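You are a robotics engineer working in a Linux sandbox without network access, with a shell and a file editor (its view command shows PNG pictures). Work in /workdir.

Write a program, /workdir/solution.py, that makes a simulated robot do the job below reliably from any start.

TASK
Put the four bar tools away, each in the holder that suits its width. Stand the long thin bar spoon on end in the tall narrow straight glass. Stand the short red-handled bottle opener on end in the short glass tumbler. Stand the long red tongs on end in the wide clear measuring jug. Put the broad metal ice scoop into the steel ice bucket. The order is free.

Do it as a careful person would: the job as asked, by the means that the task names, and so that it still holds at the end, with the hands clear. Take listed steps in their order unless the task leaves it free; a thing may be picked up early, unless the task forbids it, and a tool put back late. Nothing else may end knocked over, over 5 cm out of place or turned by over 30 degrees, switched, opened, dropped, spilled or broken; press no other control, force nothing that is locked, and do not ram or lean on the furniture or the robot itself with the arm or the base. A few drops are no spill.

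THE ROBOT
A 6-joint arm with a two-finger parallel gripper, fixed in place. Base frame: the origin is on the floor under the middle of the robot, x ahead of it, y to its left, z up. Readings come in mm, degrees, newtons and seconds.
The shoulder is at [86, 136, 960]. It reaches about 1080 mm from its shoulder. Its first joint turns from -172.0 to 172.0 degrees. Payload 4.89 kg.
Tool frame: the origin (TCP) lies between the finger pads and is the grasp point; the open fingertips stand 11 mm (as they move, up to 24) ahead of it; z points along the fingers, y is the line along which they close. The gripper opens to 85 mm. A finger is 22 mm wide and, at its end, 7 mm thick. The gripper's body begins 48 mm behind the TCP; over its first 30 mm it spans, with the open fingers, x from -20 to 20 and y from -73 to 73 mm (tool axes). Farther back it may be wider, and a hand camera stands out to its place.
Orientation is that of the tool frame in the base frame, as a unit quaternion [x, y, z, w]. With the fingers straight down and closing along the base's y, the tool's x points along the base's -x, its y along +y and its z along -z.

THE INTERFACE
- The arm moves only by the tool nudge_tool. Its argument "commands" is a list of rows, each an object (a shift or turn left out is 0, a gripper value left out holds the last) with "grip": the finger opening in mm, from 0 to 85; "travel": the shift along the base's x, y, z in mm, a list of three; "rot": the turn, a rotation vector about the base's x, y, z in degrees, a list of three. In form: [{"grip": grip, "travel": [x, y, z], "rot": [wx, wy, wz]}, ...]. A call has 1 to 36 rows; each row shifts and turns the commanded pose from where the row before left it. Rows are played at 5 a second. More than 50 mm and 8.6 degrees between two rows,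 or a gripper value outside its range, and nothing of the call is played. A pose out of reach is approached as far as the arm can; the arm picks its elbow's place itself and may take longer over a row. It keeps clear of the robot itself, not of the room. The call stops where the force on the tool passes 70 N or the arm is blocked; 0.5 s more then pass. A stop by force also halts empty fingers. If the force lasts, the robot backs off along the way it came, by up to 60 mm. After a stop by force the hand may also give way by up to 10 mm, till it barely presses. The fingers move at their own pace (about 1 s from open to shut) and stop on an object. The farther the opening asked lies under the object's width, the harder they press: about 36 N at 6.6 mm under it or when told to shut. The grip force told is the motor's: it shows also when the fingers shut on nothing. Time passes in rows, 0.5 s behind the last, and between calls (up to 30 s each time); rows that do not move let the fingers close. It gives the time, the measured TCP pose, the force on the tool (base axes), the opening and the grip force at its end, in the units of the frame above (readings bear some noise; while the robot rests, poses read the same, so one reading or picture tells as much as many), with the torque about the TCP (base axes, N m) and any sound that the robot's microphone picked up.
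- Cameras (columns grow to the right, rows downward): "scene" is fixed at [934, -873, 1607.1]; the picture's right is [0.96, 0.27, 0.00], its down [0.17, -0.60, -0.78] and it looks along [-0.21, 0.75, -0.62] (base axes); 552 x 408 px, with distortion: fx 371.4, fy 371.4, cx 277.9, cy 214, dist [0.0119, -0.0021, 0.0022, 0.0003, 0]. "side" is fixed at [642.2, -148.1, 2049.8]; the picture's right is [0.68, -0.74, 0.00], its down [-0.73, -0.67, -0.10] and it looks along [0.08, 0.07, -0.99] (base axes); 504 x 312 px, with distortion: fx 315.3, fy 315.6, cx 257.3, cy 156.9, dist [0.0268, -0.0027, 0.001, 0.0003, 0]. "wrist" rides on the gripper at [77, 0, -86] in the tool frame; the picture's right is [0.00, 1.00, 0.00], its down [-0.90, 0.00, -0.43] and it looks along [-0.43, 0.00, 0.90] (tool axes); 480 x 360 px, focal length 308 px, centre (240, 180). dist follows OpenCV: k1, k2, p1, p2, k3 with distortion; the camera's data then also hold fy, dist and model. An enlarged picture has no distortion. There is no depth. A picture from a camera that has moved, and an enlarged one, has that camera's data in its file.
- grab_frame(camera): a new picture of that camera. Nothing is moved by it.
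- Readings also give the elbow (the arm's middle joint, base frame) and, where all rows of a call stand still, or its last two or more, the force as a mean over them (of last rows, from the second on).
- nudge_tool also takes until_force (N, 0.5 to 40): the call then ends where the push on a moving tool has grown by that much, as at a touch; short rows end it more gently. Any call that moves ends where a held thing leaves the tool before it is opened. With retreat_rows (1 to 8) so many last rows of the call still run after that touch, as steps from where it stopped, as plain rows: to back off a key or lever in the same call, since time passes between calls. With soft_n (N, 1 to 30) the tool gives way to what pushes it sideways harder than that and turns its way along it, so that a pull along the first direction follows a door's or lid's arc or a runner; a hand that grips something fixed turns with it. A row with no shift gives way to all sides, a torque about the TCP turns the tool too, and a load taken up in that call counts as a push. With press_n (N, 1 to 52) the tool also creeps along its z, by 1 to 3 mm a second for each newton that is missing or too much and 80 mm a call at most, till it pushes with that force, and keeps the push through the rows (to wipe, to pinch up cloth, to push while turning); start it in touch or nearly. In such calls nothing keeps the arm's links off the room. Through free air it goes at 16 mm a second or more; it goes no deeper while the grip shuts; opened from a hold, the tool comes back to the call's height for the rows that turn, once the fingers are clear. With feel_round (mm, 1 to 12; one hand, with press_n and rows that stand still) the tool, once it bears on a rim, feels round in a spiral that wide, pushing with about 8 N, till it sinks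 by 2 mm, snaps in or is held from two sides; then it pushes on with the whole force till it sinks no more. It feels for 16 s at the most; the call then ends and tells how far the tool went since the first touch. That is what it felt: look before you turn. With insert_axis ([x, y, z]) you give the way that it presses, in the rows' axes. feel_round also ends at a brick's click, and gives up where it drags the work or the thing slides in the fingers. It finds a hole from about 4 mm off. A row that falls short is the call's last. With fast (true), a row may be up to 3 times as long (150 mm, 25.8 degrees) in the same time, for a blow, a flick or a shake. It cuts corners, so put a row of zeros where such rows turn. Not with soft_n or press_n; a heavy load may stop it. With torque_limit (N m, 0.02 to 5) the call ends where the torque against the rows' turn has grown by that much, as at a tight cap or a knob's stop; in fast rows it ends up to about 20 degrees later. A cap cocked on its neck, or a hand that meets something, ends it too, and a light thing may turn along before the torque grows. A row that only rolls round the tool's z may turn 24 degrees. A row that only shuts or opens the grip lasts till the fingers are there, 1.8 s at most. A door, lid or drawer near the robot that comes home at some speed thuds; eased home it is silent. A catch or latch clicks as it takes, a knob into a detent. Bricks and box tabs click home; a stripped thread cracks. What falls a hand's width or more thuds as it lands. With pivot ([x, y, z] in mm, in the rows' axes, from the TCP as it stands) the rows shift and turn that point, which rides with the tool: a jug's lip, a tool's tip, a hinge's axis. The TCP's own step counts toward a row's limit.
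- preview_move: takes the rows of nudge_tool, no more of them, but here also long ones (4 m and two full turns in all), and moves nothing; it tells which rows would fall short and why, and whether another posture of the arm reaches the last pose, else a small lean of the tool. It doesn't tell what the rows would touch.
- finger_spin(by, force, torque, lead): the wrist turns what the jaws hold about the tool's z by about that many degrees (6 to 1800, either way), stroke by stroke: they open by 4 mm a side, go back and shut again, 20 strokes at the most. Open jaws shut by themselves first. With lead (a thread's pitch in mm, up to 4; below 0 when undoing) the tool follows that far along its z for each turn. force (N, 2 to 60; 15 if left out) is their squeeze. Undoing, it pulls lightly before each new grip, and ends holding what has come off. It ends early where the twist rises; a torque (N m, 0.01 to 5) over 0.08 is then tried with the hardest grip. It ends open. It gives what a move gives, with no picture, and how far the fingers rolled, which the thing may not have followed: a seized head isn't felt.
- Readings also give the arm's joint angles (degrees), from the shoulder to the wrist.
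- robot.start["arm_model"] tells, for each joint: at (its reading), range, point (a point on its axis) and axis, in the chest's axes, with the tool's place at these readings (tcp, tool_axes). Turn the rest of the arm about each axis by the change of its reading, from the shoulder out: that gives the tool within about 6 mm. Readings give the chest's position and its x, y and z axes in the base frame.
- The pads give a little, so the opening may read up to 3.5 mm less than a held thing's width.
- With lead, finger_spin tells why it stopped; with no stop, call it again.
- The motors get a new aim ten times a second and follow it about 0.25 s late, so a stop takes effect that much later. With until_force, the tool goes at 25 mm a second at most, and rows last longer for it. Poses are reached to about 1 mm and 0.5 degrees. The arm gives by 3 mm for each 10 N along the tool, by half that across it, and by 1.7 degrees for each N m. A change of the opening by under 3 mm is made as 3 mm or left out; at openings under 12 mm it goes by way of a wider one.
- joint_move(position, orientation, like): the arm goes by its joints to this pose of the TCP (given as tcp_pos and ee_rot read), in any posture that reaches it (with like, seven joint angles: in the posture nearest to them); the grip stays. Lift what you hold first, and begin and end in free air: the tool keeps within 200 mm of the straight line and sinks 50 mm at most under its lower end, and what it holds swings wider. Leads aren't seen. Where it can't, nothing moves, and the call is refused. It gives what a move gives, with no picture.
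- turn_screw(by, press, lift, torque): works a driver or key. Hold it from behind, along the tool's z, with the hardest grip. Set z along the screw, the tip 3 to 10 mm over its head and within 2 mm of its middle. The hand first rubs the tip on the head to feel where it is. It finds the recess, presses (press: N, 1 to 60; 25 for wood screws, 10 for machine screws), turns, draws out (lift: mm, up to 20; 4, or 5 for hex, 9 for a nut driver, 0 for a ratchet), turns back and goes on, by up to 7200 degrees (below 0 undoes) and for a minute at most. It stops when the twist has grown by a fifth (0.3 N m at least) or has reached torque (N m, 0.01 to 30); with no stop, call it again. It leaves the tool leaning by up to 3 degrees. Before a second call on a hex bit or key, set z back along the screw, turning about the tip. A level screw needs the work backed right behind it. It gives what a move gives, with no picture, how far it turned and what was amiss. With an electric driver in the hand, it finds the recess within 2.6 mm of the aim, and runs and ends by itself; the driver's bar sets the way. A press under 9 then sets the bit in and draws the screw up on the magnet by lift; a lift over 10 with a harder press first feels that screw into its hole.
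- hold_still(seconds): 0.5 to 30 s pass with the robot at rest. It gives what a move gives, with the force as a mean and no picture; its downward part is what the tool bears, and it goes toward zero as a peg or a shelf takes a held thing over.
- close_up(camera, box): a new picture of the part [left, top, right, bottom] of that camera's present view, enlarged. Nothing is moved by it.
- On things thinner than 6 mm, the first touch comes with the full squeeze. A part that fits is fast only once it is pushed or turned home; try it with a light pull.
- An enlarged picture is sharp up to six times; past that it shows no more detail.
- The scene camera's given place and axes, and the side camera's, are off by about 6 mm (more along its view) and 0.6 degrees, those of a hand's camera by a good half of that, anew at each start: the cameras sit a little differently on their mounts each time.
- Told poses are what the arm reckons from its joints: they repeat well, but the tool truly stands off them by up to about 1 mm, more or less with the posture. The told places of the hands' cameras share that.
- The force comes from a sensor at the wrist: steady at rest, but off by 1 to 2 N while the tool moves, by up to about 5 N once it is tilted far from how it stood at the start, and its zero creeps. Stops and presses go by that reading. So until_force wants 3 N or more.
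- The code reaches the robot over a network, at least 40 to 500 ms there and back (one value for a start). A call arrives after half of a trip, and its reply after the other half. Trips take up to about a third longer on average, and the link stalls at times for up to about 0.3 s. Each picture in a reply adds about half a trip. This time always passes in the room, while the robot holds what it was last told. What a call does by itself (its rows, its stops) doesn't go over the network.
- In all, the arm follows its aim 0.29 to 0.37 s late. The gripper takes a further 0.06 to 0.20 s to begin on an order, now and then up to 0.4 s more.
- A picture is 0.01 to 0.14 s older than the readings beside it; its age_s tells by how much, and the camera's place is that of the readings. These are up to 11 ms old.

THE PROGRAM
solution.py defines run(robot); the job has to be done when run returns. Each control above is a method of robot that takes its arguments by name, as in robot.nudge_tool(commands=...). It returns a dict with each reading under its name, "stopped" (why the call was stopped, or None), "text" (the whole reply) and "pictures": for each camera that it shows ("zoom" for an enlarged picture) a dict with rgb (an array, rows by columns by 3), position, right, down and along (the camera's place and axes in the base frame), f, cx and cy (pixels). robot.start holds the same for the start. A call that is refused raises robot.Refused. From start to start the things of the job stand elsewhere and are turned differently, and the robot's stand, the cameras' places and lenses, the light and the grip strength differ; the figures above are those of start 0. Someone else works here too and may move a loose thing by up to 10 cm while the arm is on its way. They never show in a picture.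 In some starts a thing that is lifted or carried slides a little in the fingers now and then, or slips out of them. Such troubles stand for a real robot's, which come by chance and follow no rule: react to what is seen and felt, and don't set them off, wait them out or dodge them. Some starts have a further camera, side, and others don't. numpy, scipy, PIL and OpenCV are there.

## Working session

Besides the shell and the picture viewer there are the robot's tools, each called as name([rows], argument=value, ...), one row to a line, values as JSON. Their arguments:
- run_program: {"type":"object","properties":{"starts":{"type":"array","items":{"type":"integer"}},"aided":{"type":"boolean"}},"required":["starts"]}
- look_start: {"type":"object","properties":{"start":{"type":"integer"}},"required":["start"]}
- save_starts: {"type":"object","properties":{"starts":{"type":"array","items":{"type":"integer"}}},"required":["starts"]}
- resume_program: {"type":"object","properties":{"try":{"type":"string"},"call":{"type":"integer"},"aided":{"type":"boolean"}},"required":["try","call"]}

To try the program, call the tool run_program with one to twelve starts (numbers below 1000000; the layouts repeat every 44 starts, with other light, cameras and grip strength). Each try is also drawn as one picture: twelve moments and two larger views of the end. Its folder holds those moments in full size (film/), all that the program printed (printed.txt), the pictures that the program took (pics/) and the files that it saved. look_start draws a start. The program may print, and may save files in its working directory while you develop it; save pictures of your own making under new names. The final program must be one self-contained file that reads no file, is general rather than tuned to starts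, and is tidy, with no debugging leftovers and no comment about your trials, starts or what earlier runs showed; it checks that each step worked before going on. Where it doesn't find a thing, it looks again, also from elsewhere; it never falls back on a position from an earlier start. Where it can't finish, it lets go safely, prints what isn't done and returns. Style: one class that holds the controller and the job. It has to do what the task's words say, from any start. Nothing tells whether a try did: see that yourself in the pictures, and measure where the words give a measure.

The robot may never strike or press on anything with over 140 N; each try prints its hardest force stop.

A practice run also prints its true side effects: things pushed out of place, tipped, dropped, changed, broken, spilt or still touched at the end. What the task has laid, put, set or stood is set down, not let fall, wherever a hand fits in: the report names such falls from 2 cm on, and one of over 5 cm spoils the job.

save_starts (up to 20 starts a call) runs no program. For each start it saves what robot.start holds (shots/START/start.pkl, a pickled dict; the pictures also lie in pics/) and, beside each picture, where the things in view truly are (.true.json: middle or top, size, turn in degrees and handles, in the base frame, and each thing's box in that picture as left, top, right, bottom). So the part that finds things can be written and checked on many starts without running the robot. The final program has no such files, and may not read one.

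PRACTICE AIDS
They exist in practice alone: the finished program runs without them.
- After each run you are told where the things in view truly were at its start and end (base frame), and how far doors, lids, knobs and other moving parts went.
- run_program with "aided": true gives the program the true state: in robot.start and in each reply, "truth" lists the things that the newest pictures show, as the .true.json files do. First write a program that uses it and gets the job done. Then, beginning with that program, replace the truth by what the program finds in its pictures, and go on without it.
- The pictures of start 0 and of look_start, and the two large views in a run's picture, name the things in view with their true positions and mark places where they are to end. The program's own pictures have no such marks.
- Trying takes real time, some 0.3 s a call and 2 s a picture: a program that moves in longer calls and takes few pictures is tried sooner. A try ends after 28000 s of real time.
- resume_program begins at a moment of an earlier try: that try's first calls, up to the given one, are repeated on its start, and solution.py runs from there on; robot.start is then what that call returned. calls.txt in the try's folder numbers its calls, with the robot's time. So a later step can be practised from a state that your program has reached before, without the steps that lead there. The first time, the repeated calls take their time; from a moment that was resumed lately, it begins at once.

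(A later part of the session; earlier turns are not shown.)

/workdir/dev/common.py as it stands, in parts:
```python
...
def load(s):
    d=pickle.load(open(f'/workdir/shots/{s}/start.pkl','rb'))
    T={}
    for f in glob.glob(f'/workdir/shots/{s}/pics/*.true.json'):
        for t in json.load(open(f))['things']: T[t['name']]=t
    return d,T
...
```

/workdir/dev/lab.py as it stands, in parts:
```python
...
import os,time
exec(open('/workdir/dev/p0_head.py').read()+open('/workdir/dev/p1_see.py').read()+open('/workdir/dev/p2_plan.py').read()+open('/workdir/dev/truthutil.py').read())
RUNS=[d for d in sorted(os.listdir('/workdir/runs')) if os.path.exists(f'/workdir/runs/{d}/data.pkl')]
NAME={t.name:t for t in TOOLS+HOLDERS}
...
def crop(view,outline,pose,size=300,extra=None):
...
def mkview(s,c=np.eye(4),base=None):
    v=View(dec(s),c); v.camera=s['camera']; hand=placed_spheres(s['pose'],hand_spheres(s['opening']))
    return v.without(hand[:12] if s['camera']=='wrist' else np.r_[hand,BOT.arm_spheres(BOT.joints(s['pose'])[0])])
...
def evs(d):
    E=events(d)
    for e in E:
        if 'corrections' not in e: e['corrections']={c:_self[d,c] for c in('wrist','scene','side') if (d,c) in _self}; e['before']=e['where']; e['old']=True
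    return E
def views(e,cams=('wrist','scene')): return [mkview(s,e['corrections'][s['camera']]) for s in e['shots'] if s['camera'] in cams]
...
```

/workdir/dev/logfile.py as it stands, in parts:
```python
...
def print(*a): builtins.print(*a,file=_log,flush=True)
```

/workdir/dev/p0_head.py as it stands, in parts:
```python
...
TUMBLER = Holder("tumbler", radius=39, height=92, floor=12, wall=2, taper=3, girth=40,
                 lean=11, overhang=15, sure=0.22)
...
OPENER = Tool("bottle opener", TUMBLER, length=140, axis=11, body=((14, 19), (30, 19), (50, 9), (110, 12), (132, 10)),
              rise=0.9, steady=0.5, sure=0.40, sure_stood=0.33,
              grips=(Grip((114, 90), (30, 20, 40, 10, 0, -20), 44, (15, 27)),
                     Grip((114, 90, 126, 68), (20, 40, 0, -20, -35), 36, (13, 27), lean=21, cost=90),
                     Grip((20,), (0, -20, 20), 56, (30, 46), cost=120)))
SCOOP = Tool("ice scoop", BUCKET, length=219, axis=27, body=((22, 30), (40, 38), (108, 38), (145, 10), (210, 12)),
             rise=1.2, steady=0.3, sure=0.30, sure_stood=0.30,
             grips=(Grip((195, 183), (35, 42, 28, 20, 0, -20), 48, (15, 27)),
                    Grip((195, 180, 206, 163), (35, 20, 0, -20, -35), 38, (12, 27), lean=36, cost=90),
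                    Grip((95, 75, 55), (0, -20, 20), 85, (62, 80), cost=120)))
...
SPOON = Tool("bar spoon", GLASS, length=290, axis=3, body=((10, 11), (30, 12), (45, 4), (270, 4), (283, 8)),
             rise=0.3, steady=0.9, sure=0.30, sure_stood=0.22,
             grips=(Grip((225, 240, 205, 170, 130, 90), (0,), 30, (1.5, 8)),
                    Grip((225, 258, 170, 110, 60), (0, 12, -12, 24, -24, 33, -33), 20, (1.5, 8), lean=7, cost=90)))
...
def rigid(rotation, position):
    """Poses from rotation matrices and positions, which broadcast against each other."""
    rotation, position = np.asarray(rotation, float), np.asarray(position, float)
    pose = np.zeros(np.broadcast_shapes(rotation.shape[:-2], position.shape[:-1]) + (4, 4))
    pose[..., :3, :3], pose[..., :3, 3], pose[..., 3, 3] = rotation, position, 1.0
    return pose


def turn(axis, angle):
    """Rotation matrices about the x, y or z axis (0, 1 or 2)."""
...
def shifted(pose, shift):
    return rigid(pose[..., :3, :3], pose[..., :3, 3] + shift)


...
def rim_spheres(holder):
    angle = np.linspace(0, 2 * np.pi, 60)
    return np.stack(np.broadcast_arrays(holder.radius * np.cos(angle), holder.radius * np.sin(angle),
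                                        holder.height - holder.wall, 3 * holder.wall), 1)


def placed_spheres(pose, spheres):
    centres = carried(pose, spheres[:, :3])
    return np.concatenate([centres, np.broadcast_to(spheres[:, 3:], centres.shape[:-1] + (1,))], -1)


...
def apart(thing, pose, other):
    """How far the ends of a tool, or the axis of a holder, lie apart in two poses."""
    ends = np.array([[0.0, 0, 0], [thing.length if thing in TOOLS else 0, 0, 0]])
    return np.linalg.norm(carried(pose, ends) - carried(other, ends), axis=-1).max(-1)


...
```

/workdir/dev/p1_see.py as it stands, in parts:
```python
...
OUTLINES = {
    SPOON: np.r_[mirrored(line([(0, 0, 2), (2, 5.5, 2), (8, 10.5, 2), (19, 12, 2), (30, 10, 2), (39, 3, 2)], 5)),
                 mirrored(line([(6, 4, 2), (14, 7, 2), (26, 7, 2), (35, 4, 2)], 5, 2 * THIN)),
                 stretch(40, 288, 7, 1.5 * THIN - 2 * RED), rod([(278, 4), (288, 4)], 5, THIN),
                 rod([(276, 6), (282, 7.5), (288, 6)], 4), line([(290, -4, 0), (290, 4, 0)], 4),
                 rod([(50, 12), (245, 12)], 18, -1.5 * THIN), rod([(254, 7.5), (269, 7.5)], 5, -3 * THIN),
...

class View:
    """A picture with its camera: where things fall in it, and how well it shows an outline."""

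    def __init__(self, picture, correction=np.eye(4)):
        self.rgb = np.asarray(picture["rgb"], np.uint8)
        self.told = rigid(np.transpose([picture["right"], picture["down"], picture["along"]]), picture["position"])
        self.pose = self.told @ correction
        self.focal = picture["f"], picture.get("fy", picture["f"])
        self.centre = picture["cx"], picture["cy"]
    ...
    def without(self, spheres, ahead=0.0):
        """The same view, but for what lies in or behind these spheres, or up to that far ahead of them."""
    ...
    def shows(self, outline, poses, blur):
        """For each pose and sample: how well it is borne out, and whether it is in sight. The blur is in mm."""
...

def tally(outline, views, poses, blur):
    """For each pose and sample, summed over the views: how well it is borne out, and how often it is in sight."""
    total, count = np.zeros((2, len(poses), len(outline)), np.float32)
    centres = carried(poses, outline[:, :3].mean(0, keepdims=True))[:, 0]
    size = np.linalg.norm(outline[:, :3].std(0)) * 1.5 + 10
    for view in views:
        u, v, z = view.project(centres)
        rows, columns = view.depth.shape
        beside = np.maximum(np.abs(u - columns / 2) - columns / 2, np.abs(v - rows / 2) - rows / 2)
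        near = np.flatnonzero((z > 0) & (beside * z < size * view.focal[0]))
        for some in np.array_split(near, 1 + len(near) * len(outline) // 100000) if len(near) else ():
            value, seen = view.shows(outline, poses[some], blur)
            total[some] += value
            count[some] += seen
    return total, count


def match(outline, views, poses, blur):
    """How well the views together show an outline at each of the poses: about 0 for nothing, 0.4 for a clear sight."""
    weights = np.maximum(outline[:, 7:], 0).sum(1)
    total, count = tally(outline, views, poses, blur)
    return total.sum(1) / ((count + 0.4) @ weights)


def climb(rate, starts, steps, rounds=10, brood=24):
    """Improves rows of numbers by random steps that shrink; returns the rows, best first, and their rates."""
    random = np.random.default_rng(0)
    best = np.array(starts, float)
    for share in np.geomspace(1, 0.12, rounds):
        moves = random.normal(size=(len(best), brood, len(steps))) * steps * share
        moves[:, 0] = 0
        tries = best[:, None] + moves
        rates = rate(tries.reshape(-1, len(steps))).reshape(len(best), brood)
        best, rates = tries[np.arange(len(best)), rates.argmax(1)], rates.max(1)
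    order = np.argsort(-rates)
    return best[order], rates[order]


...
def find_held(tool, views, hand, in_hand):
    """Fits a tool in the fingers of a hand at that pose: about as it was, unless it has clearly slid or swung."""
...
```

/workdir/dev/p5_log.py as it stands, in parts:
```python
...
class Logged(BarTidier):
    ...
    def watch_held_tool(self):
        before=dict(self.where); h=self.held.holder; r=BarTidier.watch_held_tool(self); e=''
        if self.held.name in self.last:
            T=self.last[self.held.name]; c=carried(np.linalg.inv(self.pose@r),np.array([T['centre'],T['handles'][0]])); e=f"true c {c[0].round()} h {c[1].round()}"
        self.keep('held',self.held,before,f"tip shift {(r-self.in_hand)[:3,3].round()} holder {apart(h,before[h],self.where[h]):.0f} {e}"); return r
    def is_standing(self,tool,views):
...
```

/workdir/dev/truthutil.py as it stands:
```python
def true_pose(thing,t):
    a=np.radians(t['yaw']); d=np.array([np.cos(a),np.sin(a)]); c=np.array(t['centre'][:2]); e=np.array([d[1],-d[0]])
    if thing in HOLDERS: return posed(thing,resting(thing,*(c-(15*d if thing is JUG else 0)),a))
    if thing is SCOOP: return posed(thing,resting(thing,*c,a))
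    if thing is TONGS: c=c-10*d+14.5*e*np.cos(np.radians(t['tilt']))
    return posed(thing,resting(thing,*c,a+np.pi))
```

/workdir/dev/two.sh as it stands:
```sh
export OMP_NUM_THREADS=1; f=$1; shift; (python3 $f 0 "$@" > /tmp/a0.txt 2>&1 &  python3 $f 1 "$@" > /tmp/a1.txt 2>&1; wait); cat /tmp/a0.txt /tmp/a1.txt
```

run_program(starts=[210,138,32,11,23,7], aided=true)

```text
start 210: the program ran to its end; ended at 506 s after 235 calls; force stops 0; side effects: none; picture: runs/030_start210/film.png
truly, at the start (base frame, mm): bar spoon middle [622.0, -343.0, 854.0], turned 74.0 degrees; tall glass middle [906.0, -388.0, 925.0], turned 15.0 degrees; bottle opener middle [475.0, 41.0, 862.0], turned -105.0 degrees; tumbler middle [722.0, -116.0, 896.0], turned 98.0 degrees; tongs middle [648.0, 128.0, 865.0], turned 77.0 degrees; measuring jug middle [871.0, 50.0, 922.0], turned 175.0 degrees; ice scoop middle [707.0, 463.0, 871.0], turned -84.0 degrees; ice bucket middle [890.0, 451.0, 945.0], turned 83.0 degrees
truly, at the end (base frame, mm): bar spoon middle [884.0, -373.0, 1000.0], turned -28.0 degrees; tall glass middle [906.0, -388.0, 925.0], turned 15.0 degrees; bottle opener middle [728.0, -121.0, 923.0], turned 141.0 degrees; tumbler middle [722.0, -116.0, 896.0], turned 98.0 degrees; tongs middle [850.0, 61.0, 987.0], turned -32.0 degrees; measuring jug middle [872.0, 50.0, 922.0], turned 175.0 degrees; ice scoop middle [854.0, 445.0, 952.0], turned -173.0 degrees; ice bucket middle [890.0, 451.0, 945.0], turned 84.0 degrees; sponge middle [690.0, -620.0, 866.0]; lime cordial pump middle [1069.0, -300.0, 1040.0], slid to -0.0 (shut 0.0, open 18.0)
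truly, parts that move: ice bucket handle turns from 93 (shut) to -93 (open) degrees: 93 at the start, 93 to 93 on the way, 93 at the end; sugar syrup pump slides from 0 (shut) to 18 (open) mm: -0 at the start, -0 to -0 on the way, -0 at the end; lime cordial pump slides from 0 (shut) to 18 (open) mm: -0 at the start, -0 to -0 on the way, -0 at the end; gantry curacao push bar slides from 0 (shut) to 12 (open) mm: -0 at the start, -0 to -0 on the way, -0 at the end; gantry gin push bar slides from 0 (shut) to 12 (open) mm: -0 at the start, -0 to -0 on the way, -0 at the end; gantry whisky push bar slides from 0 (shut) to 12 (open) mm: -0 at the start, -0 to -0 on the way, -0 at the end; bar power switch turns from 0 (shut) to 90 (open) degrees: 90 at the start, 90 to 90 on the way, 90 at the end

start 138: the program ran to its end; ended at 591 s after 329 calls; force stops 0; side effects: none; picture: runs/030_start138/film.png
truly, at the start (base frame, mm): bar spoon middle [419.0, -795.0, 854.0], turned 1.0 degrees; tall glass middle [592.0, -598.0, 925.0], turned -105.0 degrees; bottle opener middle [601.0, -471.0, 862.0], turned 44.0 degrees; tumbler middle [450.0, -685.0, 896.0], turned 12.0 degrees; tongs middle [529.0, -300.0, 865.0], turned 15.0 degrees; measuring jug middle [855.0, -376.0, 922.0], turned -18.0 degrees; ice scoop middle [399.0, -89.0, 871.0], turned -139.0 degrees; ice bucket middle [911.0, -21.0, 945.0], turned -51.0 degrees
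truly, at the end (base frame, mm): bar spoon middle [592.0, -624.0, 1000.0], turned 92.0 degrees; tall glass middle [592.0, -598.0, 925.0], turned -105.0 degrees; bottle opener middle [451.0, -672.0, 921.0], turned -87.0 degrees; tumbler middle [450.0, -685.0, 896.0], turned 12.0 degrees; tongs middle [803.0, -393.0, 988.0], turned 3.0 degrees; measuring jug middle [855.0, -377.0, 922.0], turned -18.0 degrees; ice scoop middle [876.0, -17.0, 951.0], turned 171.0 degrees; ice bucket middle [911.0, -21.0, 945.0], turned -51.0 degrees
truly, parts that move: ice bucket handle turns from 93 (shut) to -93 (open) degrees: 93 at the start, 93 to 93 on the way, 93 at the end; gantry gin push bar slides from 0 (shut) to 12 (open) mm: -0 at the start, -0 to -0 on the way, -0 at the end; gantry whisky push bar slides from 0 (shut) to 12 (open) mm: -0 at the start, -0 to -0 on the way, -0 at the end; bar power switch turns from 0 (shut) to 90 (open) degrees: 90 at the start, 90 to 90 on the way, 90 at the end; gantry curacao push bar slides from 0 (shut) to 12 (open) mm: -0 at the start, -0 to -0 on the way, -0 at the end; sugar syrup pump slides from 0 (shut) to 18 (open) mm: -0 at the start, -0 to -0 on the way, -0 at the end; lime cordial pump slides from 0 (shut) to 18 (open) mm: -0 at the start, -0 to -0 on the way, -0 at the end

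start 32: the program ran to its end; ended at 476 s after 241 calls; force stops 0; side effects: none; picture: runs/030_start32/film.png
truly, at the start (base frame, mm): bar spoon middle [583.0, -436.0, 854.0], turned -1.0 degrees; tall glass middle [912.0, -404.0, 925.0], turned -154.0 degrees; bottle opener middle [692.0, -224.0, 862.0], turned -147.0 degrees; tumbler middle [1020.0, -388.0, 896.0], turned 167.0 degrees; tongs middle [637.0, -66.0, 865.0], turned 6.0 degrees; measuring jug middle [886.0, -206.0, 922.0], turned 111.0 degrees; ice scoop middle [682.0, 223.0, 871.0], turned -3.0 degrees; ice bucket middle [983.0, 329.0, 945.0], turned 145.0 degrees
truly, at the end (base frame, mm): bar spoon middle [936.0, -415.0, 999.0], turned 153.0 degrees; tall glass middle [912.0, -404.0, 925.0], turned -154.0 degrees; bottle opener middle [1037.0, -375.0, 931.0], turned -130.0 degrees; tumbler middle [1020.0, -388.0, 896.0], turned 167.0 degrees; tongs middle [863.0, -190.0, 986.0], turned -61.0 degrees; measuring jug middle [886.0, -206.0, 922.0], turned 111.0 degrees; ice scoop middle [948.0, 318.0, 952.0], turned -167.0 degrees; ice bucket middle [983.0, 329.0, 945.0], turned 145.0 degrees; sponge middle [790.0, -670.0, 866.0]; lime cordial pump middle [1169.0, -350.0, 1040.0], slid to -0.0 (shut 0.0, open 18.0); jigger middle [790.0, -830.0, 894.0], turned -90.0 degrees
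truly, parts that move: sugar syrup pump slides from 0 (shut) to 18 (open) mm: -0 at the start, -0 to -0 on the way, -0 at the end; ice bucket handle turns from 93 (shut) to -93 (open) degrees: 93 at the start, 93 to 93 on the way, 93 at the end; gantry curacao push bar slides from 0 (shut) to 12 (open) mm: -0 at the start, -0 to -0 on the way, -0 at the end; gantry whisky push bar slides from 0 (shut) to 12 (open) mm: -0 at the start, -0 to -0 on the way, -0 at the end; lime cordial pump slides from 0 (shut) to 18 (open) mm: -0 at the start, -0 to -0 on the way, -0 at the end; gantry gin push bar slides from 0 (shut) to 12 (open) mm: -0 at the start, -0 to -0 on the way, -0 at the end

start 11: the program ran to its end; ended at 472 s after 211 calls; force stops 0; side effects: none; picture: runs/030_start11/film.png
truly, at the start (base frame, mm): bar spoon middle [560.0, -328.0, 854.0], turned -9.0 degrees; tall glass middle [746.0, -235.0, 925.0], turned -140.0 degrees; bottle opener middle [725.0, -99.0, 862.0], turned 131.0 degrees; tumbler middle [929.0, -213.0, 896.0], turned 133.0 degrees; tongs middle [453.0, -111.0, 865.0], turned 84.0 degrees; measuring jug middle [938.0, 38.0, 922.0], turned -49.0 degrees; ice scoop middle [514.0, 170.0, 871.0], turned -29.0 degrees; ice bucket middle [829.0, 439.0, 945.0], turned -7.0 degrees
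truly, at the end (base frame, mm): bar spoon middle [758.0, -258.0, 999.0], turned 118.0 degrees; tall glass middle [746.0, -235.0, 925.0], turned -140.0 degrees; bottle opener middle [917.0, -207.0, 921.0], turned -10.0 degrees; tumbler middle [929.0, -213.0, 896.0], turned 133.0 degrees; tongs middle [890.0, 31.0, 987.0], turned 1.0 degrees; measuring jug middle [938.0, 37.0, 922.0], turned -49.0 degrees; ice scoop middle [800.0, 415.0, 952.0], turned -149.0 degrees; ice bucket middle [829.0, 439.0, 945.0], turned -7.0 degrees
truly, parts that move: ice bucket handle turns from 93 (shut) to -93 (open) degrees: 93 at the start, 93 to 93 on the way, 93 at the end; sugar syrup pump slides from 0 (shut) to 18 (open) mm: -0 at the start, -0 to -0 on the way, -0 at the end; lime cordial pump slides from 0 (shut) to 18 (open) mm: -0 at the start, -0 to -0 on the way, -0 at the end; gantry curacao push bar slides from 0 (shut) to 12 (open) mm: -0 at the start, -0 to -0 on the way, -0 at the end; bar power switch turns from 0 (shut) to 90 (open) degrees: 90 at the start, 90 to 90 on the way, 90 at the end; gantry gin push bar slides from 0 (shut) to 12 (open) mm: -0 at the start, -0 to -0 on the way, -0 at the end; gantry whisky push bar slides from 0 (shut) to 12 (open) mm: -0 at the start, -0 to -0 on the way, -0 at the end

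start 23: the program ran to its end; ended at 502 s after 258 calls; force stops 0; side effects: none; picture: runs/030_start23/film.png
truly, at the start (base frame, mm): bar spoon middle [755.0, -185.0, 854.0], turned 90.0 degrees; tall glass middle [914.0, -368.0, 925.0], turned 15.0 degrees; bottle opener middle [614.0, -140.0, 862.0], turned -22.0 degrees; tumbler middle [665.0, -252.0, 896.0], turned 19.0 degrees; tongs middle [507.0, 64.0, 865.0], turned -140.0 degrees; measuring jug middle [934.0, 126.0, 922.0], turned 36.0 degrees; ice scoop middle [497.0, 311.0, 871.0], turned 120.0 degrees; ice bucket middle [811.0, 404.0, 945.0], turned 83.0 degrees
truly, at the end (base frame, mm): bar spoon middle [889.0, -377.0, 1000.0], turned 19.0 degrees; tall glass middle [914.0, -368.0, 925.0], turned 15.0 degrees; bottle opener middle [661.0, -261.0, 923.0], turned 37.0 degrees; tumbler middle [665.0, -252.0, 896.0], turned 19.0 degrees; tongs middle [883.0, 119.0, 987.0], turned -13.0 degrees; measuring jug middle [934.0, 126.0, 922.0], turned 36.0 degrees; ice scoop middle [777.0, 413.0, 951.0], turned 161.0 degrees; ice bucket middle [811.0, 404.0, 945.0], turned 83.0 degrees; sugar syrup pump middle [1119.0, -200.0, 1040.0], slid to -0.0 (shut 0.0, open 18.0); lime cordial pump middle [1119.0, -350.0, 1040.0], slid to -0.0 (shut 0.0, open 18.0); sugar syrup jar middle [1140.0, -200.0, 932.0], turned -90.0 degrees; lime cordial jar middle [1140.0, -350.0, 932.0], turned -90.0 degrees
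truly, parts that move: ice bucket handle turns from 93 (shut) to -93 (open) degrees: 93 at the start, 93 to 93 on the way, 93 at the end; bar power switch turns from 0 (shut) to 90 (open) degrees: 90 at the start, 90 to 90 on the way, 90 at the end; sugar syrup pump slides from 0 (shut) to 18 (open) mm: -0 at the start, -0 to -0 on the way, -0 at the end; lime cordial pump slides from 0 (shut) to 18 (open) mm: -0 at the start, -0 to -0 on the way, -0 at the end; gantry gin push bar slides from 0 (shut) to 12 (open) mm: -0 at the start, -0 to -0 on the way, -0 at the end; gantry whisky push bar slides from 0 (shut) to 12 (open) mm: -0 at the start, -0 to -0 on the way, -0 at the end; gantry curacao push bar slides from 0 (shut) to 12 (open) mm: -0 at the start, -0 to -0 on the way, -0 at the end

start 7: the program ran to its end; ended at 590 s after 314 calls; force stops 0; side effects: none; picture: runs/030_start7/film.png
truly, at the start (base frame, mm): bar spoon middle [532.0, -462.0, 854.0], turned 0.0 degrees; tall glass middle [966.0, -377.0, 925.0], turned -114.0 degrees; bottle opener middle [531.0, -317.0, 862.0], turned -66.0 degrees; tumbler middle [716.0, -364.0, 896.0], turned -92.0 degrees; tongs middle [523.0, -134.0, 863.0], turned -20.0 degrees; measuring jug middle [902.0, -181.0, 922.0], turned -55.0 degrees; ice scoop middle [563.0, 230.0, 871.0], turned -36.0 degrees; ice bucket middle [931.0, 240.0, 945.0], turned 121.0 degrees
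truly, at the end (base frame, mm): bar spoon middle [992.0, -381.0, 1000.0], turned 179.0 degrees; tall glass middle [966.0, -377.0, 925.0], turned -114.0 degrees; bottle opener middle [704.0, -362.0, 920.0], turned -8.0 degrees; tumbler middle [716.0, -364.0, 896.0], turned -92.0 degrees; tongs middle [910.0, -205.0, 987.0], turned 127.0 degrees; measuring jug middle [902.0, -181.0, 922.0], turned -54.0 degrees; ice scoop middle [894.0, 234.0, 953.0], turned 178.0 degrees; ice bucket middle [931.0, 240.0, 945.0], turned 121.0 degrees; sugar syrup pump middle [1119.0, -250.0, 1040.0], slid to -0.0 (shut 0.0, open 18.0); lime cordial pump middle [1119.0, -400.0, 1040.0], slid to -0.0 (shut 0.0, open 18.0); sugar syrup jar middle [1140.0, -250.0, 932.0], turned -90.0 degrees; lime cordial jar middle [1140.0, -400.0, 932.0], turned -90.0 degrees; gantry curacao push bar middle [1124.0, -20.0, 1019.0], slid to -0.0 (shut 0.0, open 12.0)
truly, parts that move: ice bucket handle turns from 93 (shut) to -93 (open) degrees: 93 at the start, 93 to 93 on the way, 93 at the end; gantry gin push bar slides from 0 (shut) to 12 (open) mm: -0 at the start, -0 to -0 on the way, -0 at the end; gantry whisky push bar slides from 0 (shut) to 12 (open) mm: -0 at the start, -0 to -0 on the way, -0 at the end; gantry curacao push bar slides from 0 (shut) to 12 (open) mm: -0 at the start, -0 to -0 on the way, -0 at the end; bar power switch turns from 0 (shut) to 90 (open) degrees: 90 at the start, 90 to 90 on the way, 90 at the end; sugar syrup pump slides from 0 (shut) to 18 (open) mm: -0 at the start, -0 to -0 on the way, -0 at the end; lime cordial pump slides from 0 (shut) to 18 (open) mm: -0 at the start, -0 to -0 on the way, -0 at the end
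```

```bash
cd /workdir/runs; for d in 030_*; do echo "=== $d"; grep -E 'after|Setback|held|Trace|Error|LEANT|Not done|MOVED (tall|tumb|meas|ice b)' $d/log.txt | sed -E 's/find_again\([a-z ]*\) [0-9.]* //g; s/find\([a-z ]*\) [0-9.]* //g; s/find_//g; s/ h \[[^]]*\]//; s/tip shift//; s/ +/ /g' | cut -c1-130; done
```

```text
=== 030_start11
# 158 held pener [-4. 0. 6.] holder 0 true c [69. 1. 3.] | held(pener) 0.42
# 164 held pener [ 0. -0. -1.] holder 0 true c [68. 2. 3.] | held(pener) 0.47
# 175 held pener [ 0. 0. -1.] holder 0 true c [67. 2. 3.] | held(pener) 0.46
# 182 after pener True true [917.0, -207.0, 921.0] | leaning(pener) 0.50
# 216 held scoop [-2. 0. 2.] holder 0 true c [108. -6. -4.] | held(scoop) 0.28
# 220 held scoop [ 0. -0. 0.] holder 0 true c [109. -6. -4.] | held(scoop) 0.26
# 250 after scoop True true [800.0, 415.0, 952.0] | leaning(scoop) 0.48
# 289 held tongs [-1. 0. 2.] holder 0 true c [136. 2. 0.] | held(tongs) 0.44
# 293 held tongs [-0. 0. 1.] holder 0 true c [137. 2. 1.] | held(tongs) 0.45
# 307 held tongs [ 0. 0. -0.] holder 0 true c [136. 3. 1.] | held(tongs) 0.36
# 315 after tongs True true [890.0, 31.0, 987.0] | leaning(tongs) 0.48
# 350 held spoon [-0. -0. -2.] holder 0 true c [143. 0. -0.] | held(spoon) 0.30
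# 354 held spoon [-0. -0. 1.] holder 0 true c [142. 1. -0.] | held(spoon) 0.27
# 367 held spoon [0. 0. 2.] holder 0 true c [143. 1. 2.] | held(spoon) 0.34
# 392 after spoon True true [758.0, -258.0, 999.0] | leaning(spoon) 0.36 outside 0.25 at [ 764. -271. 995.]
# 471 after spoon True true [758.0, -258.0, 999.0] | leaning(tongs) 0.53 leaning(scoop) 0.48 leaning(pener) 0.49 leaning(spoon) 0.
=== 030_start138
# 92 held pener [-18. -0. 57.] holder 0 true c [64. 3. 3.] | held(pener) 0.39
# 95 held pener [-0. 0. -0.] holder 0 true c [64. 3. 3.] | held(pener) 0.45
# 104 held pener [ 0. -0. -0.] holder 0 true c [64. 3. 3.] | held(pener) 0.42
# 109 after pener True true [451.0, -672.0, 921.0] | leaning(pener) 0.57
 135.4 24r p[ 512. -145. 1024.] F[-1.2, 1.5, 4.3] g0.0 stopped in row 10: the held thing left t 
Setback: the ice scoop slipped out of the fingers.
 215.0 5r p[ 538. -201. 923.] F[-0.8, 0.7, 2.3] g0.0 stopped in row 5: the held thing left th 
Setback: the ice scoop slipped out of the fingers.
 301.2 21r p[ 662. -148. 1174.] F[-0.2, -0.2, 2.8] g0.0 stopped in row 15: the held thing left t 
Setback: the ice scoop slipped out of the fingers.
# 388 held tongs [ 0. -0. -1.] holder 0 true c [136. 3. -1.] | held(tongs) 0.50
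# 392 held tongs [0. 0. 2.] holder 0 true c [137. 3. -1.] | held(tongs) 0.42
# 404 held tongs [-1. 0. -1.] holder 0 true c [137. 2. -2.] | held(tongs) 0.38
# 410 after tongs True true [803.0, -393.0, 988.0] | leaning(tongs) 0.52
# 442 held scoop [-0. -0. -4.] holder 0 true c [107. -1. -8.] | held(scoop) 0.32
# 445 held scoop [-0. 0. 0.] holder 0 true c [107. -0. -8.] | held(scoop) 0.32
# 470 after scoop True true [876.0, -17.0, 951.0] | leaning(scoop) 0.42
# 497 held spoon [-0. 0. 9.] holder 0 true c [140. 0. -1.] | held(spoon) 0.29
# 499 held spoon [-0. 0. 0.] holder 0 true c [140. 0. -2.] | held(spoon) 0.29
# 510 held spoon [ 0. 0. -1.] holder 0 true c [140. -0. -3.] | held(spoon) 0.25
# 528 after spoon True true [592.0, -624.0, 1000.0] | leaning(spoon) 0.35 outside 0.23 at [ 593. -633. 997.]
# 591 after spoon True true [592.0, -624.0, 1000.0] | leaning(tongs) 0.48 leaning(scoop) 0.44 leaning(pener) 0.48 leaning(spoon) 0
=== 030_start210
# 118 held pener [3. 0. 1.] holder 0 true c [58. -0. -1.] | held(pener) 0.33
# 129 held pener [3. 0. 5.] holder 0 true c [58. -0. 3.] | held(pener) 0.35
# 136 after pener True true [728.0, -121.0, 923.0] | leaning(pener) 0.53
# 172 held scoop [ 2. 0. -5.] holder 0 true c [108. -4. -9.] | held(scoop) 0.28
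# 178 held scoop [-0. -0. -0.] holder 0 true c [108. -5. -9.] | held(scoop) 0.32
# 207 after scoop True true [854.0, 445.0, 952.0] | leaning(scoop) 0.46
Setback: the fingers met something over the tongs.
# 324 held tongs [ 0. 0. -3.] holder 0 true c [138. 1. -2.] | held(tongs) 0.48
# 329 held tongs [ 1. 0. -13.] holder 0 true c [136. 2. -3.] | held(tongs) 0.49
# 333 held tongs [-0. -0. 0.] holder 0 true c [135. 1. -2.] | held(tongs) 0.49
# 347 held tongs [0. 0. 0.] holder 0 true c [135. 1. -3.] | held(tongs) 0.47
# 354 after tongs True true [850.0, 61.0, 987.0] | leaning(tongs) 0.51
# 384 held spoon [-1. 0. -1.] holder 0 true c [144. -1. -1.] | held(spoon) 0.43
# 389 held spoon [-0. 0. -1.] holder 0 true c [141. -2. -0.] | held(spoon) 0.27
# 401 held spoon [-0. 0. 0.] holder 0 true c [139. -2. 2.] | held(spoon) 0.23
# 425 after spoon True true [884.0, -373.0, 1000.0] | leaning(spoon) 0.32 outside 0.15 at [ 918. -352. 994.]
# 505 after spoon True true [884.0, -373.0, 1000.0] | leaning(tongs) 0.51 leaning(scoop) 0.45 leaning(pener) 0.57 leaning(spoon) 0
=== 030_start23
# 101 held pener [ 8. -0. 12.] holder 0 true c [68. 1. 4.] | held(pener) 0.31
# 104 held pener [-1. -0. 0.] holder 0 true c [69. 0. 4.] | held(pener) 0.34
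# 114 held pener [54. -0. 31.] holder 0 true c [69. 0. 30.] | held(pener) 0.28
# 121 held pener [ -7. 0. -11.] holder 0 true c [68. 0. 4.] | held(pener) 0.39
# 124 held pener [ 0. 0. -0.] holder 0 true c [69. 1. 3.] | held(pener) 0.40
# 134 held pener [0. 0. 0.] holder 0 true c [69. 1. 4.] | held(pener) 0.39
# 140 after pener True true [661.0, -261.0, 923.0] | leaning(pener) 0.60
# 175 held scoop [-0. 0. -1.] holder 0 true c [108. -3. -8.] | held(scoop) 0.31
# 179 held scoop [-0. -0. -0.] holder 0 true c [108. -4. -8.] | held(scoop) 0.34
# 202 after scoop True true [777.0, 413.0, 951.0] | leaning(scoop) 0.47
# 232 held tongs [-0. -0. 0.] holder 0 true c [134. 1. 0.] | held(tongs) 0.53
# 236 held tongs [0. 0. 0.] holder 0 true c [135. 2. 0.] | held(tongs) 0.54
# 249 held tongs [-1. 0. -1.] holder 0 true c [134. 2. -0.] | held(tongs) 0.43
# 255 after tongs True true [883.0, 119.0, 987.0] | leaning(tongs) 0.45
Setback: the bar spoon slipped out of the fingers.
 292.8 8r p[780. -10. 901.] F[-0.1, -0.5, -0.5] g0.0 stopped in row 3: the held thing left th 
# 390 held spoon [-0. -0. 16.] holder 0 true c [144. -1. 3.] | held(spoon) 0.27
# 394 held spoon [ 0. -0. -3.] holder 0 true c [143. -1. 2.] | held(spoon) 0.29
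# 406 held spoon [-0. 0. -1.] holder 0 true c [143. -0. 1.] | held(spoon) 0.25
# 427 after spoon True true [889.0, -377.0, 1000.0] | leaning(spoon) 0.31 outside 0.18 at [ 886. -350. 998.]
# 501 after spoon True true [889.0, -377.0, 1000.0] | leaning(tongs) 0.49 leaning(scoop) 0.45 leaning(pener) 0.52 leaning(spoon) 0
=== 030_start32
# 143 held pener [-3. 0. -0.] holder 0 true c [67. -1. 1.] | held(pener) 0.47
# 148 held pener [-1. 0. 1.] holder 0 true c [66. -1. 2.] | held(pener) 0.40
# 158 held pener [ 26. -0. -44.] holder 0 true c [ 72. -2. -21.] | held(pener) 0.40
# 166 held pener [ 0. 0. -1.] holder 0 true c [67. -2. 0.] | held(pener) 0.50
# 170 held pener [-0. 0. 0.] holder 0 true c [66. -2. 2.] | held(pener) 0.41
# 180 held pener [ 0. 0. -0.] holder 0 true c [66. -1. 0.] | held(pener) 0.39
# 187 after pener True true [1037.0, -375.0, 931.0] | leaning(pener) 0.45
# 253 held scoop [-1. 0. 1.] holder 0 true c [110. -5. -7.] | held(scoop) 0.26
# 257 held scoop [-1. 0. 1.] holder 0 true c [110. -4. -6.] | held(scoop) 0.27
# 284 after scoop True true [948.0, 318.0, 952.0] | leaning(scoop) 0.46
# 313 held tongs [ 0. 0. -0.] holder 0 true c [135. 1. -1.] | held(tongs) 0.45
# 316 held tongs [1. 0. 1.] holder 0 true c [138. 1. -2.] | held(tongs) 0.46
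# 329 held tongs [-2. -0. -0.] holder 0 true c [136. 2. -1.] | held(tongs) 0.41
# 336 after tongs True true [863.0, -190.0, 986.0] | leaning(tongs) 0.53
# 365 held spoon [-0. -0. -0.] holder 0 true c [142. -1. 0.] | held(spoon) 0.40
# 369 held spoon [-0. 0. -0.] holder 0 true c [141. -2. 2.] | held(spoon) 0.35
# 381 held spoon [ 0. -0. -1.] holder 0 true c [142. -2. 2.] | held(spoon) 0.27
# 402 after spoon True true [936.0, -415.0, 999.0] | leaning(spoon) 0.29 outside 0.20 at [ 949. -421. 990.]
# 476 after spoon True true [936.0, -415.0, 999.0] | leaning(tongs) 0.48 leaning(scoop) 0.42 leaning(pener) 0.59 leaning(spoon) 0.
=== 030_start7
# 98 held scoop [0. 0. 2.] holder 0 true c [111. -5. -5.] | held(scoop) 0.26
# 101 held scoop [ 1. -0. 1.] holder 0 true c [111. -4. -5.] | held(scoop) 0.27
# 128 after scoop True true [894.0, 234.0, 953.0] | leaning(scoop) 0.48
# 160 held tongs [-2. 0. 9.] holder 0 true c [139. 2. -0.] | held(tongs) 0.42
# 163 held tongs [1. 0. 2.] holder 0 true c [139. 1. 0.] | held(tongs) 0.43
# 176 held tongs [-0. 0. -1.] holder 0 true c [139. 2. 0.] | held(tongs) 0.38
# 182 after tongs True true [910.0, -205.0, 987.0] | leaning(tongs) 0.54
# 218 held spoon [-1. 0. 23.] holder 0 true c [142. -2. -1.] | held(spoon) 0.33
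# 221 held spoon [-0. 0. -1.] holder 0 true c [141. -0. -1.] | held(spoon) 0.29
# 232 held spoon [-0. 0. 3.] holder 0 true c [142. -1. 1.] | held(spoon) 0.19
# 251 after spoon True true [992.0, -381.0, 1000.0] | leaning(spoon) 0.33 outside 0.19 at [1000. -376. 997.]
 276.1 20r p[ 548. -332. 974.] F[-3.1, 0.2, -2.1] g0.0 stopped in row 7: the held thing left th 
Setback: the bottle opener slipped out of the fingers.
# 345 after spoon True true [992.0, -381.0, 1000.0] | leaning(tongs) 0.62 leaning(scoop) 0.44 tumbled(pener) 0.76 leaning(spoon) 0
Setback: the bottle opener is not where it was seen.
# 439 after spoon True true [992.0, -381.0, 1000.0] | leaning(tongs) 0.63 leaning(scoop) 0.45 tumbled(pener) 0.73 leaning(spoon) 0
# 505 held pener [-1. 0. 2.] holder 0 true c [62. -0. 1.] | held(pener) 0.37
# 514 held pener [1. 0. 8.] holder 0 true c [67. -0. 3.] | held(pener) 0.36
# 520 after pener True true [704.0, -362.0, 920.0] | leaning(pener) 0.50
# 590 after spoon True true [992.0, -381.0, 1000.0] | leaning(tongs) 0.62 leaning(scoop) 0.45 leaning(pener) 0.46 leaning(spoon) 0
```

```bash
cd /workdir/dev; cat > s_x.py <<'E'
from lab import *
rows=[]
for d,t in(('030_start23',114),('030_start32',158)):
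    e=[e for e in evs(d) if e['tag']=='held' and abs(e['t']-t)<1][0]
    V=views(e,('wrist','scene','side')); H=e['where']['tumbler']; P=e['shots'][-1]['pose']
    W=[v if v.camera=='wrist' else v.without(placed_spheres(H,rim_spheres(TUMBLER)),400) for v in V]
    pose,seen=find_held(OPENER,W,P,e['in_hand']); old=P@e['in_hand']
    print(d,seen,[(v.camera,[round(float(match(OUTLINES[OPENER],[v],p[None],1.6)[0]),2) for p in(pose,old)],[round(float(v.shows(OUTLINES[OPENER],p[None],1.6)[1].mean()),2) for p in (pose,old)]) for v in W])
    for sub_ in (W[:1]+W[-1:],W[:-1],W[-1:]):
        p,s=find_held(OPENER,sub_,P,e['in_hand']); print([v.camera for v in sub_],round(s,2),round(apart(OPENER,p,old)))
    ims=[crop(v,OUTLINES[OPENER],old,400,[(OUTLINES[OPENER][OUTLINES[OPENER][:,7]>0],pose,(255,0,255))]) for v in W]
    rows.append(np.hstack(ims+[ims[0]*0]*(3-len(ims))))
cv2.imwrite('m.png',np.vstack(rows)[...,::-1])
E
python3 s_x.py
```

```text
030_start23 0.2777799665118722 [('scene', [0.0, 0.21], [0.0, 0.27]), ('side', [0.03, 0.0], [0.35, 0.06]), ('wrist', [0.45, 0.14], [0.61, 0.42])]
['scene', 'wrist'] 0.37 62
['scene', 'side'] 0.23 1
['wrist'] 0.38 64
030_start32 0.4042652797843412 [('scene', [0.33, 0.13], [0.5, 0.71]), ('side', [0.17, 0.22], [0.11, 0.12]), ('wrist', [0.37, 0.4], [0.64, 0.79])]
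['scene', 'wrist'] 0.39 11
['scene', 'side'] 0.35 49
['wrist'] 0.41 0
```

View /workdir/dev/m.png

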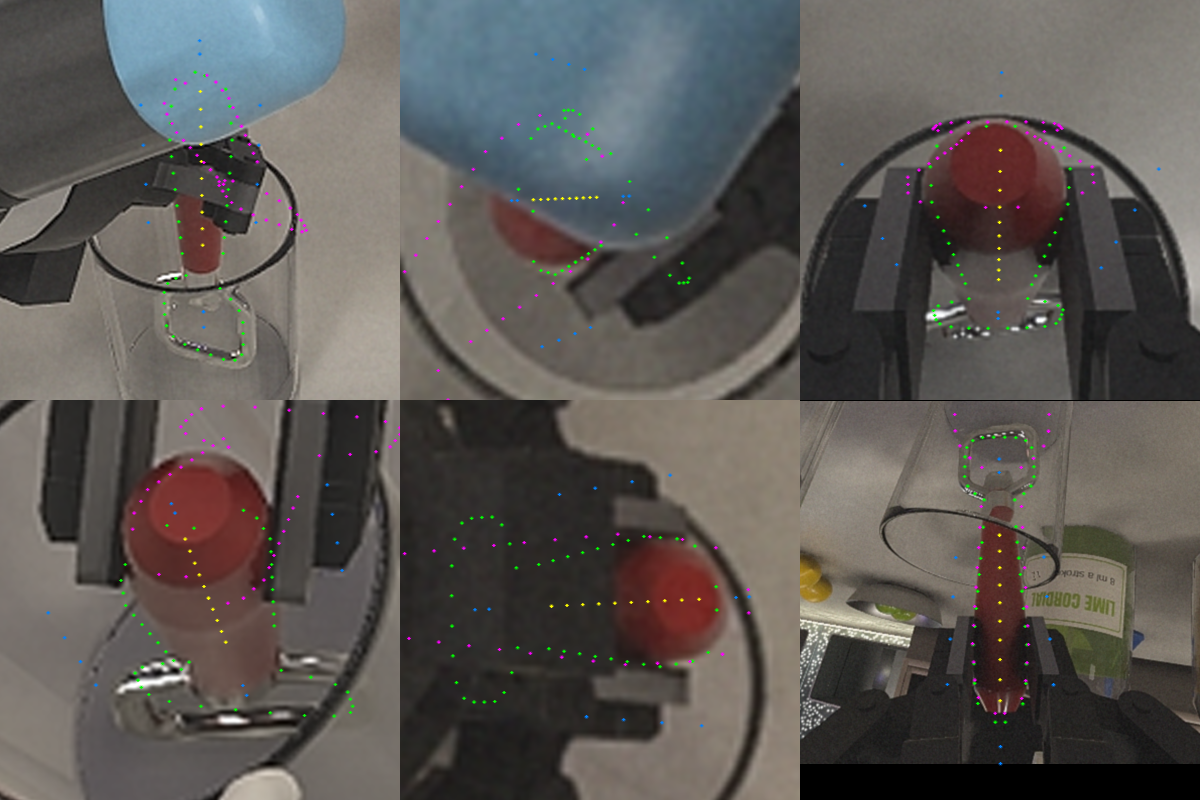

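```bash
cd /workdir/dev; cat s_data.py s_real.py s_real2.py; ls -la heldall.pkl; nproc; free -g | head -2
```

```text
from lab import *
raw=[]
for d in [r for r in RUNS if r[:3]>='008']:
    ih0=None; k=0
    try: E=evs(d)
    except Exception as ex: print(d,ex); continue
    for e in E:
        if e['tag']=='landed': ih0=None
        if e['tag']!='held' or e['tool'] not in e['truth'] or e.get('old'): continue
        if ih0 is None: ih0=e['in_hand']; k=0
        if d[:3] in('019','020'): continue
        hand=e['shots'][-1]['pose']; S=[s for s in e['shots'] if np.abs(s['pose']-hand).max()<1e-6]; T=e['truth'][e['tool']]
        if not T.get('handles'): continue
        obs=carried(np.linalg.inv(hand),np.array([T['centre'],T['handles'][0]]))
        raw.append(dict(run=d,t=e['t'],k=k,tool=e['tool'],shots=S,corrections=e['corrections'],ih0=ih0,prior=e['in_hand'],obs=obs,hand=hand,holder=e['where'][NAME[e['tool']].holder.name],where=e['where'])); k+=1
for t in TOOLS:
    X=[x for x in raw if x['tool']==t.name]
    loc=np.array([carried(np.linalg.inv(x['ih0']),x['obs']) for x in X]); nom=np.median(loc,0); print(t.name,len(X),nom.round(1).tolist())
    for x in X:
        n=carried(x['ih0'],nom); a=lambda p: np.arctan2((p[0]-p[1])[0],(p[0]-p[1])[2])
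        s=wrapped(a(x['obs'])-a(n)); R=turn(1,s); x['true']=rigid(R,(x['obs'].mean(0)-R@n.mean(0))*[1,0,1])@x['ih0']; x['swing']=np.degrees(s)
        x['moved']=np.linalg.norm((x['true']-x['ih0'])[:3,3]); x['low']=(x['hand']@x['true'])[2,3]<COUNTER+t.holder.height-20
    print('  moved',np.percentile([x['moved'] for x in X],[25,50,75,90]).round(), 'with wrist',sum(any(s['camera']=='wrist' for s in x['shots']) for x in X))
    print('  ',[(x['run'][:3]+x['run'][9:],x['k'],int(x['moved']),int(x['swing'])) for x in X if x['moved']>12 and x['run'][:3]!='021'])
pickle.dump(raw,open('heldall.pkl','wb'))
from lab import *
D=pickle.load(open('heldall.pkl','rb')); part=int(sys.argv[1]); out=[]; rnd=np.random.default_rng(part)
for i,x in enumerate(D):
    if (i//2+i)%2!=part: continue
    t=NAME[x['tool']]
    if x['low'] and t is SCOOP or x['run']=='013_start22' and 128<i<203: continue
    V={q['camera']:mkview(q,x['corrections'][q['camera']]) for q in x['shots']}
    V={c:v if c=='wrist' else v.without(placed_spheres(x['holder'],rim_spheres(t.holder)),400) for c,v in V.items()}
    if t is SPOON: V.pop('wrist',0)
    for d in (0,) if x['low'] else (0,5*rnd.choice((-1,1)),12*rnd.choice((-1,1))):
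        axis=x['true'][:3,0]; pivot=x['true'][:3,3]-axis*(axis@x['true'][:3,3])
        prior=rigid(turn(1,np.radians(d)),pivot)@shifted(x['true'],-pivot) if d else x['true'] if x['low'] else x['ih0']
        for side in (0,1)[:1+('side' in V)]:
            P,seen=find_held(t,[v for c,v in V.items() if side or c!='side'],x['hand'],prior)
            L=np.linalg.inv(x['hand'])@P if seen>.13 else prior; e=(L-x['true'])[:3,3]
            out.append((i,t.name,x['run'],bool(x['low']),abs(d),side,'side' in V,'wrist' in V,np.linalg.norm(e-axis*(e@axis)),e@axis,seen))
pickle.dump(out,open(f'/tmp/r{part}.pkl','wb'))
import pickle,numpy as np
R=pickle.load(open('/tmp/r0.pkl','rb'))+pickle.load(open('/tmp/r1.pkl','rb'))
for t in sorted({r[1] for r in R}):
    for side in(0,1):
        line=f'{t[-6:]:6} side{side}'
        for low,d in((0,0),(0,5),(0,12),(1,0)):
            X=[r for r in R if r[1]==t and r[3]==low and r[4]==d and r[5]==side and r[6]]
            if X: e=np.array([r[8] for r in X]); line+=f' | n{len(X):3} p90 {np.percentile(e,90):3.0f} >18:{(e>18).sum():2} max {e.max():3.0f} al {np.abs([r[9] for r in X]).max():2.0f}'
        print(line)
print([(r[0],r[1][-5:],r[3],r[4],r[5],r[7],int(r[8]),round(float(r[10]),2)) for r in R if r[8]>18 and r[4]==0])
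-rw-r--r-- 1 agent agent 261943211 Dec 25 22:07 heldall.pkl
2
               total        used        free      shared  buff/cache   available
Mem:               3           0           3           0           0           3
```

```bash
cd /workdir/dev; python3 s_data.py | grep -v '^   \[' ; cat > s_var.py <<'E'
from lab import *
import inspect
D=pickle.load(open('heldall.pkl','rb')); part=int(sys.argv[1]); out=[]
src=open('p1_see.py').read(); vs=src[src.index('class View'):src.index('def tally')]; ms=src[src.index('def match'):src.index('def climb')]
def variant(cross,const):
    g=dict(globals()); exec(vs.replace('0.1 * z',f'{cross} * z'),g); View.shows=g['View'].shows
    exec(ms.replace('+ 0.4)',f'+ {const})'),globals())
for name,mask,cross,const in eval(sys.argv[2]):
  variant(cross,const); rnd=np.random.default_rng(part)
  for i,x in enumerate(D):
    if (i//2+i)%2!=part: continue
    t=NAME[x['tool']]
    if t.name[-5:] not in sys.argv[3] or x['low'] and t is SCOOP or x['run']=='013_start22' : continue
    V={q['camera']:mkview(q,x['corrections'][q['camera']]) for q in x['shots']}
    V={c:v if c=='wrist' and not mask else v.without(placed_spheres(x['holder'],rim_spheres(t.holder)),400) for c,v in V.items()}
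    if t is SPOON: V.pop('wrist',0)
    elif 'wrist' not in V: continue
    for d in (0,) if x['low'] else (0,15*rnd.choice((-1,1))):
        axis=x['true'][:3,0]; pivot=x['true'][:3,3]-axis*(axis@x['true'][:3,3])
        prior=rigid(turn(1,np.radians(d)),pivot)@shifted(x['true'],-pivot) if d else x['prior'] if x['low'] else x['ih0']
        for side in (0,1)[:1+('side' in V)]:
            P,seen=find_held(t,[v for c,v in V.items() if side or c!='side'],x['hand'],prior)
            L=np.linalg.inv(x['hand'])@P if seen>.13*(1.4/(1+const)) else prior; e=(L-x['true'])[:3,3]
            out.append((name,i,t.name,x['run'],bool(x['low']),abs(d),side,np.linalg.norm(e-axis*(e@axis)),e@axis,seen))
pickle.dump(out,open(f'/tmp/r{part}.pkl','wb'))
E
cat > s_var2.py <<'E'
import pickle,numpy as np
R=pickle.load(open('/tmp/r0.pkl','rb'))+pickle.load(open('/tmp/r1.pkl','rb'))
for t in sorted({r[2] for r in R}):
  for name in sorted({r[0] for r in R}):
    for side in(0,1):
        line=f'{t[-6:]:6} {name} side{side}'
        for low,d in((0,0),(0,15),(1,0)):
            X=[r for r in R if r[0]==name and r[2]==t and r[4]==low and r[5]==d and r[6]==side]
            if X: e=np.array([r[7] for r in X]); line+=f' | n{len(X):3} p90 {np.percentile(e,90):3.0f} >18:{(e>18).sum():2} max {e.max():3.0f}'
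        print(line)
E
time sh two.sh s_var.py "[('A',0,.1,.4),('B',1,.1,.4),('C',1,.25,.4),('D',1,.1,1.2)]" pener; python3 s_var2.py
```

```text
bottle opener 121 [[67.9, 0.2, 0.3], [99.1, -0.1, -0.3]]
  moved [ 1.  3.  5. 10.] with wrist 46
ice scoop 118 [[109.1, -3.0, -6.2], [174.6, -0.5, -2.6]]
  moved [ 2.  3.  8. 50.] with wrist 64
tongs 106 [[135.5, 1.8, -0.4], [168.9, 12.1, -0.5]]
  moved [ 2.  3. 11. 14.] with wrist 46
bar spoon 248 [[144.5, -0.2, 0.5], [188.2, -0.1, -0.3]]
  moved [ 2.  3.  6. 18.] with wrist 28
opener A side0 | n 29 p90   7 >18: 0 max   9 | n 29 p90  13 >18: 2 max  46 | n 17 p90  11 >18: 1 max  59
opener A side1 | n 29 p90   8 >18: 1 max  20 | n 29 p90  15 >18: 3 max  51 | n 17 p90  29 >18: 2 max  61
opener B side0 | n 29 p90   7 >18: 0 max   9 | n 29 p90   9 >18: 1 max  51 | n 17 p90  39 >18: 3 max  48
opener B side1 | n 29 p90   7 >18: 0 max   9 | n 29 p90  16 >18: 3 max  50 | n 17 p90  27 >18: 2 max  48
opener C side0 | n 29 p90   7 >18: 0 max   9 | n 29 p90   9 >18: 1 max  52 | n 17 p90  11 >18: 0 max  14
opener C side1 | n 29 p90   9 >18: 1 max  18 | n 29 p90  17 >18: 3 max  47 | n 17 p90   9 >18: 0 max  12
opener D side0 | n 29 p90   7 >18: 0 max   9 | n 29 p90   9 >18: 1 max  51 | n 17 p90  39 >18: 3 max  48
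opener D side1 | n 29 p90   7 >18: 0 max   9 | n 29 p90  16 >18: 3 max  50 | n 17 p90  27 >18: 2 max  48
real	0m41.526s
user	1m15.135s
sys	0m1.875s
```

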